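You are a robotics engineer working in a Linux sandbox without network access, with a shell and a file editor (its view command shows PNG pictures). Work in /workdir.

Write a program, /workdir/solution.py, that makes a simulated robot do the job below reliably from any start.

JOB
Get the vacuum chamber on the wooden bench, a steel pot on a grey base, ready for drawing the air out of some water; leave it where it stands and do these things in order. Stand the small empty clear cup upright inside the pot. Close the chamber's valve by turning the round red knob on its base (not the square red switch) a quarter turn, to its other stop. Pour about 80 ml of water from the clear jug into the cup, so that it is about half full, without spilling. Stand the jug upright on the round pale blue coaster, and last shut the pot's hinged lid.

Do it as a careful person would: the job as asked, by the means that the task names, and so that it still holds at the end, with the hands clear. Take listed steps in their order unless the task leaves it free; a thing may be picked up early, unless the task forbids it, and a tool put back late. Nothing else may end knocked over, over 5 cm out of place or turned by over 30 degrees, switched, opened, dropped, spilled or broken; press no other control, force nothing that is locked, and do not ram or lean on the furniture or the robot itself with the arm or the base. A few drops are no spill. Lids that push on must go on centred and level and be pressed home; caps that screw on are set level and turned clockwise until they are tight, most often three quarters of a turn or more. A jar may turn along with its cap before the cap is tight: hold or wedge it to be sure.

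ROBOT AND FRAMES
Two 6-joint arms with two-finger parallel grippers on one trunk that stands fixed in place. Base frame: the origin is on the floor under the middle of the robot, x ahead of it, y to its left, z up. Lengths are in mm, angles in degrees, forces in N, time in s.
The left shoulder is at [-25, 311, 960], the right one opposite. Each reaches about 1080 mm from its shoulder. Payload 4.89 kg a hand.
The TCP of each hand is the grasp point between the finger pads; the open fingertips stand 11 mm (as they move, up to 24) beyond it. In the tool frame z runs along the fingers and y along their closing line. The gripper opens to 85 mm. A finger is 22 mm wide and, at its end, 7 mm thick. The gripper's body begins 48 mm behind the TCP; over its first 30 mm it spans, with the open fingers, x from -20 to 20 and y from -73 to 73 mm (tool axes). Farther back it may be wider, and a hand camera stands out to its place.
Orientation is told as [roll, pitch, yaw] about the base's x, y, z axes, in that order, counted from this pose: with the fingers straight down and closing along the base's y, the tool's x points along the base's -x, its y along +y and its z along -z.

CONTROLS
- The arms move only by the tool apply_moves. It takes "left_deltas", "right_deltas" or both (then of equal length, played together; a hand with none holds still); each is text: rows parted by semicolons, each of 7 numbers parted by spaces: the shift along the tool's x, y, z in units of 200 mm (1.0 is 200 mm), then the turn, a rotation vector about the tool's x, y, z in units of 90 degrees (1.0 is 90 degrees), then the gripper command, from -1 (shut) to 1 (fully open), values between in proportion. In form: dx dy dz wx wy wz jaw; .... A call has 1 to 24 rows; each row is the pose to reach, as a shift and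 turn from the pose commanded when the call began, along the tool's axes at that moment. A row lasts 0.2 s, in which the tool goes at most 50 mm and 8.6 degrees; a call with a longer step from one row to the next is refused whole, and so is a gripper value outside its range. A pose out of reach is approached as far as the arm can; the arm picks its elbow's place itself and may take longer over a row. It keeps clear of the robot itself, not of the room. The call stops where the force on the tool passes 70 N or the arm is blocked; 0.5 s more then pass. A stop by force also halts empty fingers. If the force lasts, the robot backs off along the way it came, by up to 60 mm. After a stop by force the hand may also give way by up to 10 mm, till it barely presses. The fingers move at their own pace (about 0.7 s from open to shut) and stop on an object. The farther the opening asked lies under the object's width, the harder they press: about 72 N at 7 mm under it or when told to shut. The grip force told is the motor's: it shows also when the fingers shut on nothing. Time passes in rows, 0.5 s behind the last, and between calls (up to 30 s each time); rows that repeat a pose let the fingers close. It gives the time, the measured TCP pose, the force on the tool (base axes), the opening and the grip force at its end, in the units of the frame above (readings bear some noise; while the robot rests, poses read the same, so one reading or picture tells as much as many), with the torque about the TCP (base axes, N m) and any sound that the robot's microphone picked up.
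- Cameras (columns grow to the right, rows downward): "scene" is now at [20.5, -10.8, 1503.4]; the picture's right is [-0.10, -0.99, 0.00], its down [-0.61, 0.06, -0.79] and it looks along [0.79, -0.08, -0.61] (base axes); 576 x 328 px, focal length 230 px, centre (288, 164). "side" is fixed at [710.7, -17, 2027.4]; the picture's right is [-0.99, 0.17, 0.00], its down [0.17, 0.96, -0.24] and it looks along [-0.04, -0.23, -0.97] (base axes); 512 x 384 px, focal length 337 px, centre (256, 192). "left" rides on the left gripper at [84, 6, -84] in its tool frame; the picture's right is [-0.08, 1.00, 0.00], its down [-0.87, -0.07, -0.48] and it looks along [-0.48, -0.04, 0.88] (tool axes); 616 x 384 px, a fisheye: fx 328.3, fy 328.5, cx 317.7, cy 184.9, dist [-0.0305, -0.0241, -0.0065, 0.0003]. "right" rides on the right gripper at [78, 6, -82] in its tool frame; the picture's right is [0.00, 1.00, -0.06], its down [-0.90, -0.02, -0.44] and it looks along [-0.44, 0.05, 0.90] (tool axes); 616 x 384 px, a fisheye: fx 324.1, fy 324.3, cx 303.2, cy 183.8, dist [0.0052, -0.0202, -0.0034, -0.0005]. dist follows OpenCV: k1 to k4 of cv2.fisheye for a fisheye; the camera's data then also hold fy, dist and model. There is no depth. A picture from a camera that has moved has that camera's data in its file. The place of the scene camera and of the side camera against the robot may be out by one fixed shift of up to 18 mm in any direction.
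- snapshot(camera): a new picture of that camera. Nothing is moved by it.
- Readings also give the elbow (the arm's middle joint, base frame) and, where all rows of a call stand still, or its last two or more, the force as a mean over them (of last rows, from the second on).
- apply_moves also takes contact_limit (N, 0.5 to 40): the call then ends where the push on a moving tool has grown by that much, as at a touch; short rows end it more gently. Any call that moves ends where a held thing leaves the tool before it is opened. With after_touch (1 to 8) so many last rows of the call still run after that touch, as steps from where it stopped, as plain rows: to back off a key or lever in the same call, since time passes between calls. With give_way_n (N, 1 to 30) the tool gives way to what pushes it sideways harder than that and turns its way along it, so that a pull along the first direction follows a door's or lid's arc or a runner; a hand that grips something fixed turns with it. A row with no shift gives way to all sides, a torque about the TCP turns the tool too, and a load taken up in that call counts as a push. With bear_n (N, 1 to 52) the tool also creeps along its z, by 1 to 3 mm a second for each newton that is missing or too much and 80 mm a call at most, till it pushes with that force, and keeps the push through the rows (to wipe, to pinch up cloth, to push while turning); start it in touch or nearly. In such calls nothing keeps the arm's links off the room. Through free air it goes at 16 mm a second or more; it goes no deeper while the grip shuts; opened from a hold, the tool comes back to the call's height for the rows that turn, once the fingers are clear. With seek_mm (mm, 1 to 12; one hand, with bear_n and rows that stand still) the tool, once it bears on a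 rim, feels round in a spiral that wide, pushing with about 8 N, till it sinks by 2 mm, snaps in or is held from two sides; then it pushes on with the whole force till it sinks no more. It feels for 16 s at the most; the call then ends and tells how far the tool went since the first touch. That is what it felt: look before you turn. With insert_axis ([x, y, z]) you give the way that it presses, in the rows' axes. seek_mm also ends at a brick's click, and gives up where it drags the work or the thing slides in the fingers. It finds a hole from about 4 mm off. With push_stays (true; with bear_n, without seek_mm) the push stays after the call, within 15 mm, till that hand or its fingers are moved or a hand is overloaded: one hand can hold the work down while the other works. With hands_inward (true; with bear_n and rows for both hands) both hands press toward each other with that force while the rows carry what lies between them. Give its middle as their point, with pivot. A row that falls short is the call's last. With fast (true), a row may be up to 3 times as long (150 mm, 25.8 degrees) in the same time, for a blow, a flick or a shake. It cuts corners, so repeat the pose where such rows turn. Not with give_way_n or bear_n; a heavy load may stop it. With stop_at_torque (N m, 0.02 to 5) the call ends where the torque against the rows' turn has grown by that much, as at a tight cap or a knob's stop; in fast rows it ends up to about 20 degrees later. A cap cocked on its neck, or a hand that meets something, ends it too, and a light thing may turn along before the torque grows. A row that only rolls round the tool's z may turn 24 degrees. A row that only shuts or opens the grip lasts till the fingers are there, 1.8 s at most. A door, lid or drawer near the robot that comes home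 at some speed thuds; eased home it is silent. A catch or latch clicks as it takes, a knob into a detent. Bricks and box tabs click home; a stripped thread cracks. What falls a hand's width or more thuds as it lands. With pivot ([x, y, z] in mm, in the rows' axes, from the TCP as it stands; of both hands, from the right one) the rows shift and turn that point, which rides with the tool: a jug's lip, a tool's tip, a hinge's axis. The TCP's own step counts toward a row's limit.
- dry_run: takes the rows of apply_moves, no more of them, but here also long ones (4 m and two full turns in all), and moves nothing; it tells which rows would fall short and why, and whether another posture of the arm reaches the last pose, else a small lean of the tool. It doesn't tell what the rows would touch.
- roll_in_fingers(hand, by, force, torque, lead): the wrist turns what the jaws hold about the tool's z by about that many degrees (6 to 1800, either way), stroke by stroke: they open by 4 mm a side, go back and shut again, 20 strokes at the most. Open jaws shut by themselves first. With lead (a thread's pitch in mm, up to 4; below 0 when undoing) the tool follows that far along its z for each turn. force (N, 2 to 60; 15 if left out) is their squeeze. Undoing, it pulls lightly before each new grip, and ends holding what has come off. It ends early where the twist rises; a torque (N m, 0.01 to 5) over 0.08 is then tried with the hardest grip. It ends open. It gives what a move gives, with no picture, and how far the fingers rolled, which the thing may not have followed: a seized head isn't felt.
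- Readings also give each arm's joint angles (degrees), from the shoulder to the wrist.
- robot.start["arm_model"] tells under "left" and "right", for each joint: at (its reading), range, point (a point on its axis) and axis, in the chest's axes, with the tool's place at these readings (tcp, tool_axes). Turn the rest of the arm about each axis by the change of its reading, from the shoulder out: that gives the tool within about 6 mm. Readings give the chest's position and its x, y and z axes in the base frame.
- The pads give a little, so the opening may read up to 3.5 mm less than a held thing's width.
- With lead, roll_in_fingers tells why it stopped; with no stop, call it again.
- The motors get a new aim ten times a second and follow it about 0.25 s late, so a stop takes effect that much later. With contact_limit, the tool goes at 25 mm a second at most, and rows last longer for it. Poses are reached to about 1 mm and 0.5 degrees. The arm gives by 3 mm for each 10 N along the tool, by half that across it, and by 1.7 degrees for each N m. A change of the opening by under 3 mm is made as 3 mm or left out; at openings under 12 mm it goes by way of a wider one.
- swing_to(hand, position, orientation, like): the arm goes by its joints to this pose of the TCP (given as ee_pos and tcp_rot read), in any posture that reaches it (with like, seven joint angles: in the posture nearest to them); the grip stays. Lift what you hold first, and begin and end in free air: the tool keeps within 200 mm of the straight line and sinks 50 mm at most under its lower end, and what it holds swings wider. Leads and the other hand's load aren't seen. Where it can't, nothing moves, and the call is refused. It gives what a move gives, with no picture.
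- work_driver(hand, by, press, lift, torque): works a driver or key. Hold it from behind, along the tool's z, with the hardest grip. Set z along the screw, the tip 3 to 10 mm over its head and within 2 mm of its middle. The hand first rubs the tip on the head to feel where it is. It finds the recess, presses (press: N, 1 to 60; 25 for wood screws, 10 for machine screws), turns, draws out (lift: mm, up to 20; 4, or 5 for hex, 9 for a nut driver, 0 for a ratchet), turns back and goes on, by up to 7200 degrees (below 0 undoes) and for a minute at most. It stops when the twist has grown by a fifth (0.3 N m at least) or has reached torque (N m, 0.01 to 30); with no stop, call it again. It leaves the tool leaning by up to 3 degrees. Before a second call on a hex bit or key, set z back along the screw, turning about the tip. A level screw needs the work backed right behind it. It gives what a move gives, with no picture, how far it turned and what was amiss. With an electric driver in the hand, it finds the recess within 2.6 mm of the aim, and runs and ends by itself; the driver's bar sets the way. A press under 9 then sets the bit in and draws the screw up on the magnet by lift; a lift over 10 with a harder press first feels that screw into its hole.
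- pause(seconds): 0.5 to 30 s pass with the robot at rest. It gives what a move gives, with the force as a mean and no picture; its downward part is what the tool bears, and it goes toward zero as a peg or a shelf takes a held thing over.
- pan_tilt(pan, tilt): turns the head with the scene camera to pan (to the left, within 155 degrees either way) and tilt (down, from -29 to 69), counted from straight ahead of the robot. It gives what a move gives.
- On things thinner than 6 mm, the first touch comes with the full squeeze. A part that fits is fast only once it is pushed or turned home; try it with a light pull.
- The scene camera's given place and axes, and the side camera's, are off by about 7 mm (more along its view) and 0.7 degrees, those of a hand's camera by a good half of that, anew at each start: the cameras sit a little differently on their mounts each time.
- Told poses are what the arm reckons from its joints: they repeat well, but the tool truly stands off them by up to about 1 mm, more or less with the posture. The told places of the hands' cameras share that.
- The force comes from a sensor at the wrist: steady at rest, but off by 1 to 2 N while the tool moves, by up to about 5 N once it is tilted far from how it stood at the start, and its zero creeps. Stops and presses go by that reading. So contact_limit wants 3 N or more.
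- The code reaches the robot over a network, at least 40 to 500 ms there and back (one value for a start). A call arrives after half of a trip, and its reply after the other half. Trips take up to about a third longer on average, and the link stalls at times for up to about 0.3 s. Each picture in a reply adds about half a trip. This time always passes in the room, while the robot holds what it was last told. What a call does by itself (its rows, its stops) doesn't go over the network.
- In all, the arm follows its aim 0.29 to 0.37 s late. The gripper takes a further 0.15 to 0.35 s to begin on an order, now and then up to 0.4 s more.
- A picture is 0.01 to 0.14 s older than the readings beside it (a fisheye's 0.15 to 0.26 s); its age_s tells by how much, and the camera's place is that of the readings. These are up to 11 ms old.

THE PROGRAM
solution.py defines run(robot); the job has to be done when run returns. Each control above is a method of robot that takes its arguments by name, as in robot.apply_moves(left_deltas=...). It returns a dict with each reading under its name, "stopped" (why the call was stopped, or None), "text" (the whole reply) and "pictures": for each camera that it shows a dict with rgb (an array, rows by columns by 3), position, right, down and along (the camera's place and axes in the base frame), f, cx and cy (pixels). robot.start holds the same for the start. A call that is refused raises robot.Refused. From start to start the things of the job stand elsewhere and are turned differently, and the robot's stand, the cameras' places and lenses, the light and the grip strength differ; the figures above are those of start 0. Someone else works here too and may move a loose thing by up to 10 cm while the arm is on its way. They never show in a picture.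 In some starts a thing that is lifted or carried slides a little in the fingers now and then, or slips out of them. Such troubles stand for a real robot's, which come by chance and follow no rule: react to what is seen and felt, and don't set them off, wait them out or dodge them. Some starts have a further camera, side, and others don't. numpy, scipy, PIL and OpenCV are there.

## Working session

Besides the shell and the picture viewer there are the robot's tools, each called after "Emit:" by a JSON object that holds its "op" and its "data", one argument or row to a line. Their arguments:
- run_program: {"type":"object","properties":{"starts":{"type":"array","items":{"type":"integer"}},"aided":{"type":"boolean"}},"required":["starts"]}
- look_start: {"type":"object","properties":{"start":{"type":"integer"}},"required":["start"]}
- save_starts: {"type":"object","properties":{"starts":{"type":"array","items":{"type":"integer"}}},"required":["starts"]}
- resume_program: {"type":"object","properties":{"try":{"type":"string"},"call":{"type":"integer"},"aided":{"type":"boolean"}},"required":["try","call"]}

Start 0 reads:
time: 0.0
left_ee_pos: [387.8, -5.4, 1323.3]
left_tcp_rot: [0.0, 0.0, 0.0]
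left_force: [0.0, 0.0, 0.0]
left_wrist_torque: [0.0, 0.0, 0.0]
left_finger_gap: 85.1
left_grasp_force: 0.2
left_joint angles: [37.9, 10.3, 0.0, 51.2, 61.4, 90.0, 37.9]
left_elbow: [115.0, 368.1, 1378.1]
right_ee_pos: [373.7, -291.6, 1340.3]
right_tcp_rot: [0.0, 0.0, 0.0]
right_force: [0.0, 0.0, 0.0]
right_wrist_torque: [0.0, 0.0, 0.0]
right_finger_gap: 85.1
right_grasp_force: 0.0
right_joint angles: [-1.1, -16.1, 0.0, 73.0, 57.0, 90.0, -1.1]
right_elbow: [-57.0, -410.9, 1368.0]
chest position: [-0.1, -0.1, 959.9]
chest axes: [[1.0, 0.0, 0.0], [0.0, 1.0, 0.0], [0.0, 0.0, 1.0]]
head pan, tilt: [-5.8, 37.9]
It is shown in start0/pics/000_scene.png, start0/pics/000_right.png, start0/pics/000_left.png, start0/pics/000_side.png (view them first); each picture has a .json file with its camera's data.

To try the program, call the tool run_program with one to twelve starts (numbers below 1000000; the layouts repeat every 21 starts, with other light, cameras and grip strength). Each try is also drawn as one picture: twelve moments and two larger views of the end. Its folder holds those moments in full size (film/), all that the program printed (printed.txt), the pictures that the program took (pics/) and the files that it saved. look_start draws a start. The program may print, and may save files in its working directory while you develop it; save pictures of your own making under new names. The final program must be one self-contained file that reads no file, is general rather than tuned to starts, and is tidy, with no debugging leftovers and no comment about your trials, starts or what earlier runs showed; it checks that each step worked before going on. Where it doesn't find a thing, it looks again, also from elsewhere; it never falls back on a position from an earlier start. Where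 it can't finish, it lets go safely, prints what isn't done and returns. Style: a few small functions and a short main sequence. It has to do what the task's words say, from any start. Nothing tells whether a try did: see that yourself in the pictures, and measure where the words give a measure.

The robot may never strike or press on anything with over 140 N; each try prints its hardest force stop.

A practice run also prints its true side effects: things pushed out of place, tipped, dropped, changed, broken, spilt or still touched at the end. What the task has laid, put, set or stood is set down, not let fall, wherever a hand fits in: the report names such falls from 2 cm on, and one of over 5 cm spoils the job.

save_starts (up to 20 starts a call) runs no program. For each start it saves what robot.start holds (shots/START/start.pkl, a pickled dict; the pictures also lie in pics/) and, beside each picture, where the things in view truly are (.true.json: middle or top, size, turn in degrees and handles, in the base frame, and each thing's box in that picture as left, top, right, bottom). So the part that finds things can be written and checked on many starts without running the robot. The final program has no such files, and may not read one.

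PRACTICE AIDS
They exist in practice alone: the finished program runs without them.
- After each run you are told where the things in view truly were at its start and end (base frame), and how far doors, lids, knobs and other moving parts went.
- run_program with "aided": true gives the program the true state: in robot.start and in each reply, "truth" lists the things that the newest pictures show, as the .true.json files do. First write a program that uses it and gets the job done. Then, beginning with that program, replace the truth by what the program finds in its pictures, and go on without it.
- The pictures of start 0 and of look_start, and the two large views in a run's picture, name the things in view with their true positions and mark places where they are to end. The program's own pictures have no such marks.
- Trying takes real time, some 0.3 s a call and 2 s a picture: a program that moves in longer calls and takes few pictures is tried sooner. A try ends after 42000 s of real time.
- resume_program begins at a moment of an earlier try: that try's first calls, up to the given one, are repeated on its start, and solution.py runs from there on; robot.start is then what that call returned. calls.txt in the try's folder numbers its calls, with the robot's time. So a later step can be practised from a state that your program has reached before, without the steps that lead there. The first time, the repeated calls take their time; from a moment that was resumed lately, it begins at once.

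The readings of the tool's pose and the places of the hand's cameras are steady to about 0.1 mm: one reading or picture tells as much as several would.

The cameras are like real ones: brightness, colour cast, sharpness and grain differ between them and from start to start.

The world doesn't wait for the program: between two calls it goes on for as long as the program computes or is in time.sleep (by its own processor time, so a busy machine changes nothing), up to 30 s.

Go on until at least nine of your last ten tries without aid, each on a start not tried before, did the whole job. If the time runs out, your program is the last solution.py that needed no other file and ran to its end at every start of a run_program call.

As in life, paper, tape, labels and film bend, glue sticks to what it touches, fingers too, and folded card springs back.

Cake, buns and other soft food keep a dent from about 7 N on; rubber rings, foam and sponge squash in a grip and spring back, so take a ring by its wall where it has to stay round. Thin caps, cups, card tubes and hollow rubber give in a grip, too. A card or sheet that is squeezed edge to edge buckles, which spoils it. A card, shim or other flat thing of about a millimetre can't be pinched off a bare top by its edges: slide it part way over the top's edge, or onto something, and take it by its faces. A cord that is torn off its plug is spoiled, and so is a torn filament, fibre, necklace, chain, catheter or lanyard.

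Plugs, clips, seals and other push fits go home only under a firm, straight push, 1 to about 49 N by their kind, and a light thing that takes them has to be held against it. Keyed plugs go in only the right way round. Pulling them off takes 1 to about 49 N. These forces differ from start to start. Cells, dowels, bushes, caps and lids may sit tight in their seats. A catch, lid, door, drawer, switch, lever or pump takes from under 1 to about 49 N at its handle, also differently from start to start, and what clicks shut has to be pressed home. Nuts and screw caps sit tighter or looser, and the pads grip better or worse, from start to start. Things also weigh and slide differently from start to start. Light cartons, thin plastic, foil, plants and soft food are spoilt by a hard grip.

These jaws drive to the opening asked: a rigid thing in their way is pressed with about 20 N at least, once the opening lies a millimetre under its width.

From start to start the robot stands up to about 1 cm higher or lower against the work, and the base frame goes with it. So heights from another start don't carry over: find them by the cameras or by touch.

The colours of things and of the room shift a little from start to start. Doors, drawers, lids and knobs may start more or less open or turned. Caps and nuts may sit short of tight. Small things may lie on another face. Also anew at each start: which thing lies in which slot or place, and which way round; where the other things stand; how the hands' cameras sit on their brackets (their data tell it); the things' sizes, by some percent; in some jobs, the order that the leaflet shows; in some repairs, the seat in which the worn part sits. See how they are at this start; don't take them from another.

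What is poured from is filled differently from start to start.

```bash
cd /workdir; ls -laR . | head -50; cat start0/pics/*.json; nproc; python3 -c "import cv2,scipy,numpy;print(cv2.__version__,scipy.__version__,numpy.__version__)"
```

```text
.:
total 16
drwxr-xr-x  4 agent agent 4096 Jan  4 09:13 .
drwxr-xr-x 22 root  root  4096 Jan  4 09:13 ..
drwxr-xr-x  2 agent agent 4096 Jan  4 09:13 pics
drwxr-xr-x  3 agent agent 4096 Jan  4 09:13 start0

./pics:
total 8
drwxr-xr-x 2 agent agent 4096 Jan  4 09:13 .
drwxr-xr-x 4 agent agent 4096 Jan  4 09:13 ..

./start0:
total 12
drwxr-xr-x 3 agent agent 4096 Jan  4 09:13 .
drwxr-xr-x 4 agent agent 4096 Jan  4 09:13 ..
drwxr-xr-x 2 agent agent 4096 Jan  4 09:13 pics

./start0/pics:
total 1284
drwxr-xr-x 2 agent agent   4096 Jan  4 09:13 .
drwxr-xr-x 3 agent agent   4096 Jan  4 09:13 ..
-rw-r--r-- 1 agent agent    271 Jan  1  1970 000_left.json
-rw-r--r-- 1 agent agent 356745 Jan  1  1970 000_left.png
-rw-r--r-- 1 agent agent    275 Jan  1  1970 000_right.json
-rw-r--r-- 1 agent agent 337124 Jan  1  1970 000_right.png
-rw-r--r-- 1 agent agent    194 Jan  1  1970 000_scene.json
-rw-r--r-- 1 agent agent 286366 Jan  1  1970 000_scene.png
-rw-r--r-- 1 agent agent    196 Jan  1  1970 000_side.json
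-rw-r--r-- 1 agent agent 300050 Jan  1  1970 000_side.png
{"position": [304.2, 0.9, 1407.6], "right": [0.0868, 0.9963, 0.0021], "down": [0.8736, -0.0772, 0.4806], "along": [0.479, -0.0399, -0.8769], "f": 328.3, "cx": 317.7, "cy": 184.9, "fy": 328.5, "dist": [-0.0305, -0.0241, -0.0065, 0.0003], "model": "fisheye", "age_s": 0.23}{"position": [295.8, -286.5, 1422.6], "right": [-0.0006, 0.9983, 0.0574], "down": [0.899, -0.0247, 0.4373], "along": [0.4379, 0.0519, -0.8975], "f": 324.1, "cx": 303.2, "cy": 183.8, "fy": 324.3, "dist": [0.0052, -0.0202, -0.0034, -0.0005], "model": "fisheye", "age_s": 0.215}{"position": [20.5, -10.8, 1503.4], "right": [-0.1008, -0.9949, 0.0], "down": [-0.6109, 0.0619, -0.7893], "along": [0.7853, -0.0796, -0.614], "f": 230.1, "cx": 288.0, "cy": 164.0, "age_s": 0.05}{"position": [710.7, -17.0, 2027.4], "right": [-0.9855, 0.1699, 0.0], "down": [0.1651, 0.9573, -0.2373], "along": [-0.0403, -0.2338, -0.9714], "f": 337.4, "cx": 256.0, "cy": 192.0, "age_s": 0.096}2
4.12.0 1.16.1 2.3.5
```

View /workdir/start0/pics/000_scene.png

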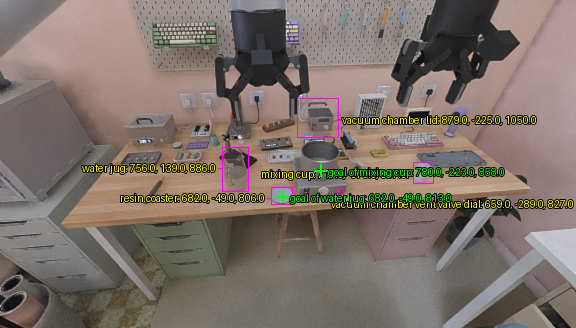

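View /workdir/start0/pics/000_right.png

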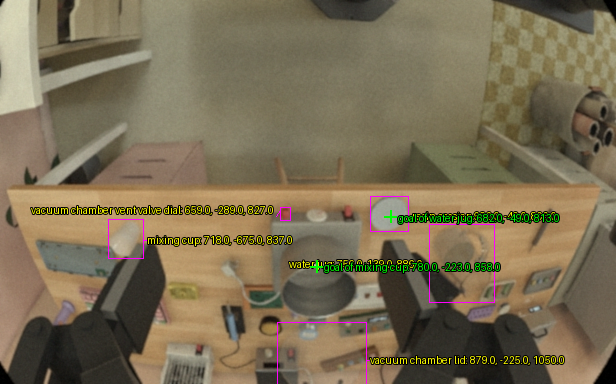

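View /workdir/start0/pics/000_left.png

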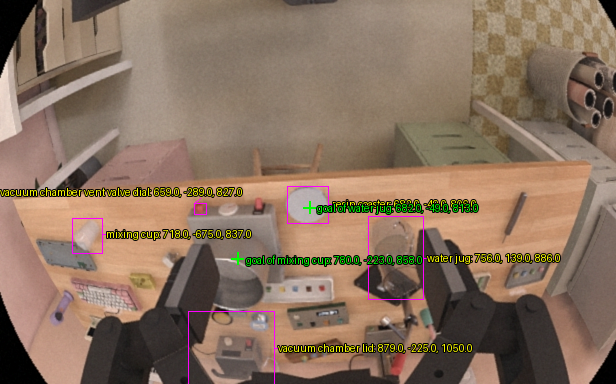

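View /workdir/start0/pics/000_side.png

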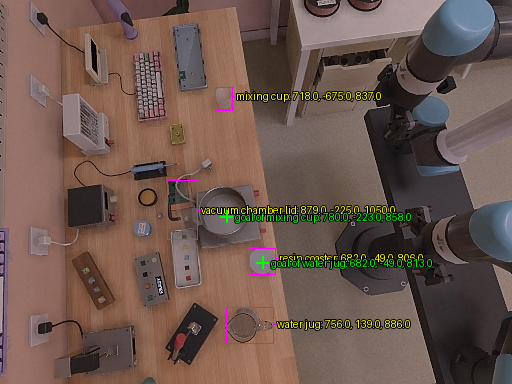

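Emit:
{"op": "save_starts", "data": {
  "starts": [0,1,2,3,4,5,6,7,8,9,10,11,12,13,14,15,16,17,18,19]
}}

```text
shots/0: start.pkl, pics/000_scene.true.json, pics/000_right.true.json, pics/000_left.true.json, pics/000_side.true.json
shots/1: start.pkl, pics/000_scene.true.json, pics/000_right.true.json, pics/000_left.true.json, pics/000_side.true.json
shots/2: start.pkl, pics/000_scene.true.json, pics/000_right.true.json, pics/000_left.true.json, pics/000_side.true.json
shots/3: start.pkl, pics/000_scene.true.json, pics/000_right.true.json, pics/000_left.true.json, pics/000_side.true.json
shots/4: start.pkl, pics/000_scene.true.json, pics/000_right.true.json, pics/000_left.true.json, pics/000_side.true.json
shots/5: start.pkl, pics/000_scene.true.json, pics/000_right.true.json, pics/000_left.true.json, pics/000_side.true.json
shots/6: start.pkl, pics/000_scene.true.json, pics/000_right.true.json, pics/000_left.true.json, pics/000_side.true.json
shots/7: start.pkl, pics/000_scene.true.json, pics/000_right.true.json, pics/000_left.true.json, pics/000_side.true.json
shots/8: start.pkl, pics/000_scene.true.json, pics/000_right.true.json, pics/000_left.true.json, pics/000_side.true.json
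shots/9: start.pkl, pics/000_scene.true.json, pics/000_right.true.json, pics/000_left.true.json, pics/000_side.true.json
shots/10: start.pkl, pics/000_scene.true.json, pics/000_right.true.json, pics/000_left.true.json, pics/000_side.true.json
shots/11: start.pkl, pics/000_scene.true.json, pics/000_right.true.json, pics/000_left.true.json, pics/000_side.true.json
shots/12: start.pkl, pics/000_scene.true.json, pics/000_right.true.json, pics/000_left.true.json, pics/000_side.true.json
shots/13: start.pkl, pics/000_scene.true.json, pics/000_right.true.json, pics/000_left.true.json, pics/000_side.true.json
shots/14: start.pkl, pics/000_scene.true.json, pics/000_right.true.json, pics/000_left.true.json, pics/000_side.true.json
shots/15: start.pkl, pics/000_scene.true.json, pics/000_right.true.json, pics/000_left.true.json, pics/000_side.true.json
shots/16: start.pkl, pics/000_scene.true.json, pics/000_right.true.json, pics/000_left.true.json, pics/000_side.true.json
shots/17: start.pkl, pics/000_scene.true.json, pics/000_right.true.json, pics/000_left.true.json, pics/000_side.true.json
shots/18: start.pkl, pics/000_scene.true.json, pics/000_right.true.json, pics/000_left.true.json, pics/000_side.true.json
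shots/19: start.pkl, pics/000_scene.true.json, pics/000_right.true.json, pics/000_left.true.json, pics/000_side.true.json
```

```bash
cd /workdir; ls shots/0 shots/0/pics; cat shots/0/pics/000_scene.true.json; echo; python3 -c "
import pickle
d=pickle.load(open('shots/0/start.pkl','rb'))
for k,v in d.items():
    if k=='pictures':
        for c,p in v.items(): print(c,{a:(b.shape if a=='rgb' else b) for a,b in p.items()})
    else: print(repr(k),':',v)
"
```

```text
shots/0:
pics
start.pkl

shots/0/pics:
000_left.json
000_left.png
000_left.true.json
000_right.json
000_right.png
000_right.true.json
000_scene.json
000_scene.png
000_scene.true.json
000_side.json
000_side.png
000_side.true.json
{"time_s": 0.0, "things": [{"name": "mixing cup", "centre": [718.0, -675.0, 837.0], "size": [66.0, 64.0, 70.0], "yaw": -37.0, "tilt": 0, "foot_top_z": [802.0, 872.0], "box": [413, 162, 433, 183]}, {"name": "vacuum chamber pot", "top": [780.0, -223.0, 858.0], "size": [120.0, 120.0], "yaw": -91.0}, {"name": "vacuum chamber vent valve dial", "centre": [659.0, -289.0, 827.0], "handles": [[658.0, -289.0, 827.0]], "moves": "turns", "axis": [1.0, -0.02, 0.0], "pivot": [669.0, -289.0, 827.0], "now": 90.0, "shut_open": [0.0, 90.0], "box": [337, 188, 343, 194]}, {"name": "water jug", "centre": [756.0, 139.0, 886.0], "size": [140.0, 95.0, 168.0], "yaw": 168.0, "tilt": 0, "foot_top_z": [802.0, 970.0], "handles": [[693.0, 152.0, 908.0]], "box": [222, 147, 248, 191]}, {"name": "resin coaster", "centre": [682.0, -49.0, 806.0], "size": [90.0, 90.0, 8.0], "yaw": -96.0, "tilt": 0, "foot_top_z": [802.0, 810.0], "box": [271, 187, 292, 204]}, {"name": "vacuum chamber lid", "centre": [879.0, -225.0, 1050.0], "handles": [[917.0, -225.0, 1100.0]], "moves": "turns", "axis": [0.02, 1.0, 0.0], "pivot": [870.0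, -225.0, 959.0], "now": 95.0, "shut_open": [0.0, 95.0], "box": [297, 98, 338, 137]}]}
'stopped' : None
'text' : time: 0.0
left_ee_pos: [387.8, -5.4, 1323.3]
left_tcp_rot: [0.0, 0.0, 0.0]
left_force: [0.0, 0.0, 0.0]
left_wrist_torque: [0.0, 0.0, 0.0]
left_finger_gap: 85.1
left_grasp_force: 0.2
left_joint angles: [37.9, 10.3, 0.0, 51.2, 61.4, 90.0, 37.9]
left_elbow: [115.0, 368.1, 1378.1]
right_ee_pos: [373.7, -291.6, 1340.3]
right_tcp_rot: [0.0, 0.0, 0.0]
right_force: [0.0, 0.0, 0.0]
right_wrist_torque: [0.0, 0.0, 0.0]
right_finger_gap: 85.1
right_grasp_force: 0.0
right_joint angles: [-1.1, -16.1, 0.0, 73.0, 57.0, 90.0, -1.1]
right_elbow: [-57.0, -410.9, 1368.0]
chest position: [-0.1, -0.1, 959.9]
chest axes: [[1.0, 0.0, 0.0], [0.0, 1.0, 0.0], [0.0, 0.0, 1.0]]
head pan, tilt: [-5.8, 37.9]
'time' : 0.0
'left_ee_pos' : [387.8, -5.4, 1323.3]
'left_tcp_rot' : [0.0, 0.0, 0.0]
'left_force' : [0.0, 0.0, 0.0]
'left_wrist_torque' : [0.0, 0.0, 0.0]
'left_finger_gap' : 85.1
'left_grasp_force' : 0.2
'left_joint angles' : [37.9, 10.3, 0.0, 51.2, 61.4, 90.0, 37.9]
'left_elbow' : [115.0, 368.1, 1378.1]
'right_ee_pos' : [373.7, -291.6, 1340.3]
'right_tcp_rot' : [0.0, 0.0, 0.0]
'right_force' : [0.0, 0.0, 0.0]
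'right_wrist_torque' : [0.0, 0.0, 0.0]
'right_finger_gap' : 85.1
'right_grasp_force' : 0.0
'right_joint angles' : [-1.1, -16.1, 0.0, 73.0, 57.0, 90.0, -1.1]
'right_elbow' : [-57.0, -410.9, 1368.0]
'chest position' : [-0.1, -0.1, 959.9]
'chest axes' : [[1.0, 0.0, 0.0], [0.0, 1.0, 0.0], [0.0, 0.0, 1.0]]
'head pan, tilt' : [-5.8, 37.9]
scene {'position': array([  20.5,  -10.8, 1503.4]), 'right': array([-0.1008, -0.9949,  0.    ]), 'down': array([-0.6109,  0.0619, -0.7893]), 'along': array([ 0.7853, -0.0796, -0.614 ]), 'f': 230.1, 'cx': 288.0, 'cy': 164.0, 'age_s': 0.05, 'rgb': (328, 576, 3)}
right {'position': array([ 295.8, -286.5, 1422.6]), 'right': array([-6.000e-04,  9.983e-01,  5.740e-02]), 'down': array([ 0.899 , -0.0247,  0.4373]), 'along': array([ 0.4379,  0.0519, -0.8975]), 'f': 324.1, 'cx': 303.2, 'cy': 183.8, 'fy': 324.3, 'dist': array([ 0.0052, -0.0202, -0.0034, -0.0005]), 'model': 'fisheye', 'age_s': 0.215, 'rgb': (384, 616, 3)}
left {'position': array([3.0420e+02, 9.0000e-01, 1.4076e+03]), 'right': array([0.0868, 0.9963, 0.0021]), 'down': array([ 0.8736, -0.0772,  0.4806]), 'along': array([ 0.479 , -0.0399, -0.8769]), 'f': 328.3, 'cx': 317.7, 'cy': 184.9, 'fy': 328.5, 'dist': array([-0.0305, -0.0241, -0.0065,  0.0003]), 'model': 'fisheye', 'age_s': 0.23, 'rgb': (384, 616, 3)}
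side {'position': array([ 710.7,  -17. , 2027.4]), 'right': array([-0.9855,  0.1699,  0.    ]), 'down': array([ 0.1651,  0.9573, -0.2373]), 'along': array([-0.0403, -0.2338, -0.9714]), 'f': 337.4, 'cx': 256.0, 'cy': 192.0, 'age_s': 0.096, 'rgb': (384, 512, 3)}
'arm_model' : {'left': {'at': [37.92, 10.27, 0.0, 51.16, 61.41, 89.98, 37.91], 'range': [[-170.0, 170.0], [-95.0, 112.0], [0.0, 0.0], [2.0, 164.0], [-66.0, 273.0], [-170.0, 170.0], [-175.0, 175.0]], 'point': [[60.0, 420.0, 0.0], [-24.8, 311.1, 0.0], [-24.8, 311.1, 0.0], [115.5, 367.9, 418.2], [387.1, 156.3, 605.6], [309.0, 56.1, 605.6], [387.9, -5.4, 505.6]], 'axis': [[0.0, 0.0, -1.0], [0.6146, 0.7888, 0.0], [0.0, 0.0, 0.0], [0.6146, 0.7888, 0.0], [-0.6146, -0.7888, 0.0], [0.7888, -0.6146, -0.0004], [0.0006, 0.0, 1.0]], 'slides': [False, False, False, False, False, False, False], 'tcp': [387.8, -5.4, 363.5], 'tool_axes': [[-1.0, 0.0001, 0.0006], [0.0001, 1.0, 0.0], [-0.0006, 0.0, -1.0]]}, 'right': {'at': [-1.08, -16.05, 0.0, 72.99, 56.95, 89.99, -1.1], 'range': [[-170.0, 170.0], [-95.0, 112.0], [0.0, 0.0], [2.0, 164.0], [-66.0, 273.0], [-170.0, 170.0], [-175.0, 175.0]], 'point': [[60.0, -420.0, 0.0], [62.6, -282.0, 0.0], [62.6, -282.0, 0.0], [-57.3, -410.8, 408.4], [271.1, -417.0, 622.3], [273.5, -290.0, 622.3], [373.5, -291.9, 522.3]], 'axis': [[0.0, 0.0, 1.0], [0.0189, 0.9998, 0.0], [0.0, 0.0, 0.0], [0.0189, 0.9998, 0.0], [-0.0189, -0.9998, 0.0], [-0.9998, 0.0189, -0.0003], [0.0003, 0.0002, -1.0]], 'slides': [False, False, False, False, False, False, False], 'tcp': [373.6, -291.9, 380.3], 'tool_axes': [[-1.0, -0.0003, -0.0003], [-0.0003, 1.0, 0.0002], [0.0003, 0.0002, -1.0]]}}
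```

Emit:
{"op": "save_starts", "data": {
  "starts": [20,21,22,23,24,25,26,27,28,29,30,31,32,33,34,35,36,37,38,39]
}}

```text
shots/20: start.pkl, pics/000_scene.true.json, pics/000_right.true.json, pics/000_left.true.json, pics/000_side.true.json
shots/21: start.pkl, pics/000_scene.true.json, pics/000_right.true.json, pics/000_left.true.json, pics/000_side.true.json
shots/22: start.pkl, pics/000_scene.true.json, pics/000_right.true.json, pics/000_left.true.json, pics/000_side.true.json
shots/23: start.pkl, pics/000_scene.true.json, pics/000_right.true.json, pics/000_left.true.json, pics/000_side.true.json
shots/24: start.pkl, pics/000_scene.true.json, pics/000_right.true.json, pics/000_left.true.json, pics/000_side.true.json
shots/25: start.pkl, pics/000_scene.true.json, pics/000_right.true.json, pics/000_left.true.json, pics/000_side.true.json
shots/26: start.pkl, pics/000_scene.true.json, pics/000_right.true.json, pics/000_left.true.json, pics/000_side.true.json
shots/27: start.pkl, pics/000_scene.true.json, pics/000_right.true.json, pics/000_left.true.json, pics/000_side.true.json
shots/28: start.pkl, pics/000_scene.true.json, pics/000_right.true.json, pics/000_left.true.json, pics/000_side.true.json
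shots/29: start.pkl, pics/000_scene.true.json, pics/000_right.true.json, pics/000_left.true.json, pics/000_side.true.json
shots/30: start.pkl, pics/000_scene.true.json, pics/000_right.true.json, pics/000_left.true.json, pics/000_side.true.json
shots/31: start.pkl, pics/000_scene.true.json, pics/000_right.true.json, pics/000_left.true.json, pics/000_side.true.json
shots/32: start.pkl, pics/000_scene.true.json, pics/000_right.true.json, pics/000_left.true.json, pics/000_side.true.json
shots/33: start.pkl, pics/000_scene.true.json, pics/000_right.true.json, pics/000_left.true.json, pics/000_side.true.json
shots/34: start.pkl, pics/000_scene.true.json, pics/000_right.true.json, pics/000_left.true.json, pics/000_side.true.json
shots/35: start.pkl, pics/000_scene.true.json, pics/000_right.true.json, pics/000_left.true.json, pics/000_side.true.json
shots/36: start.pkl, pics/000_scene.true.json, pics/000_right.true.json, pics/000_left.true.json, pics/000_side.true.json
shots/37: start.pkl, pics/000_scene.true.json, pics/000_right.true.json, pics/000_left.true.json, pics/000_side.true.json
shots/38: start.pkl, pics/000_scene.true.json, pics/000_right.true.json, pics/000_left.true.json, pics/000_side.true.json
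shots/39: start.pkl, pics/000_scene.true.json, pics/000_right.true.json, pics/000_left.true.json, pics/000_side.true.json
```

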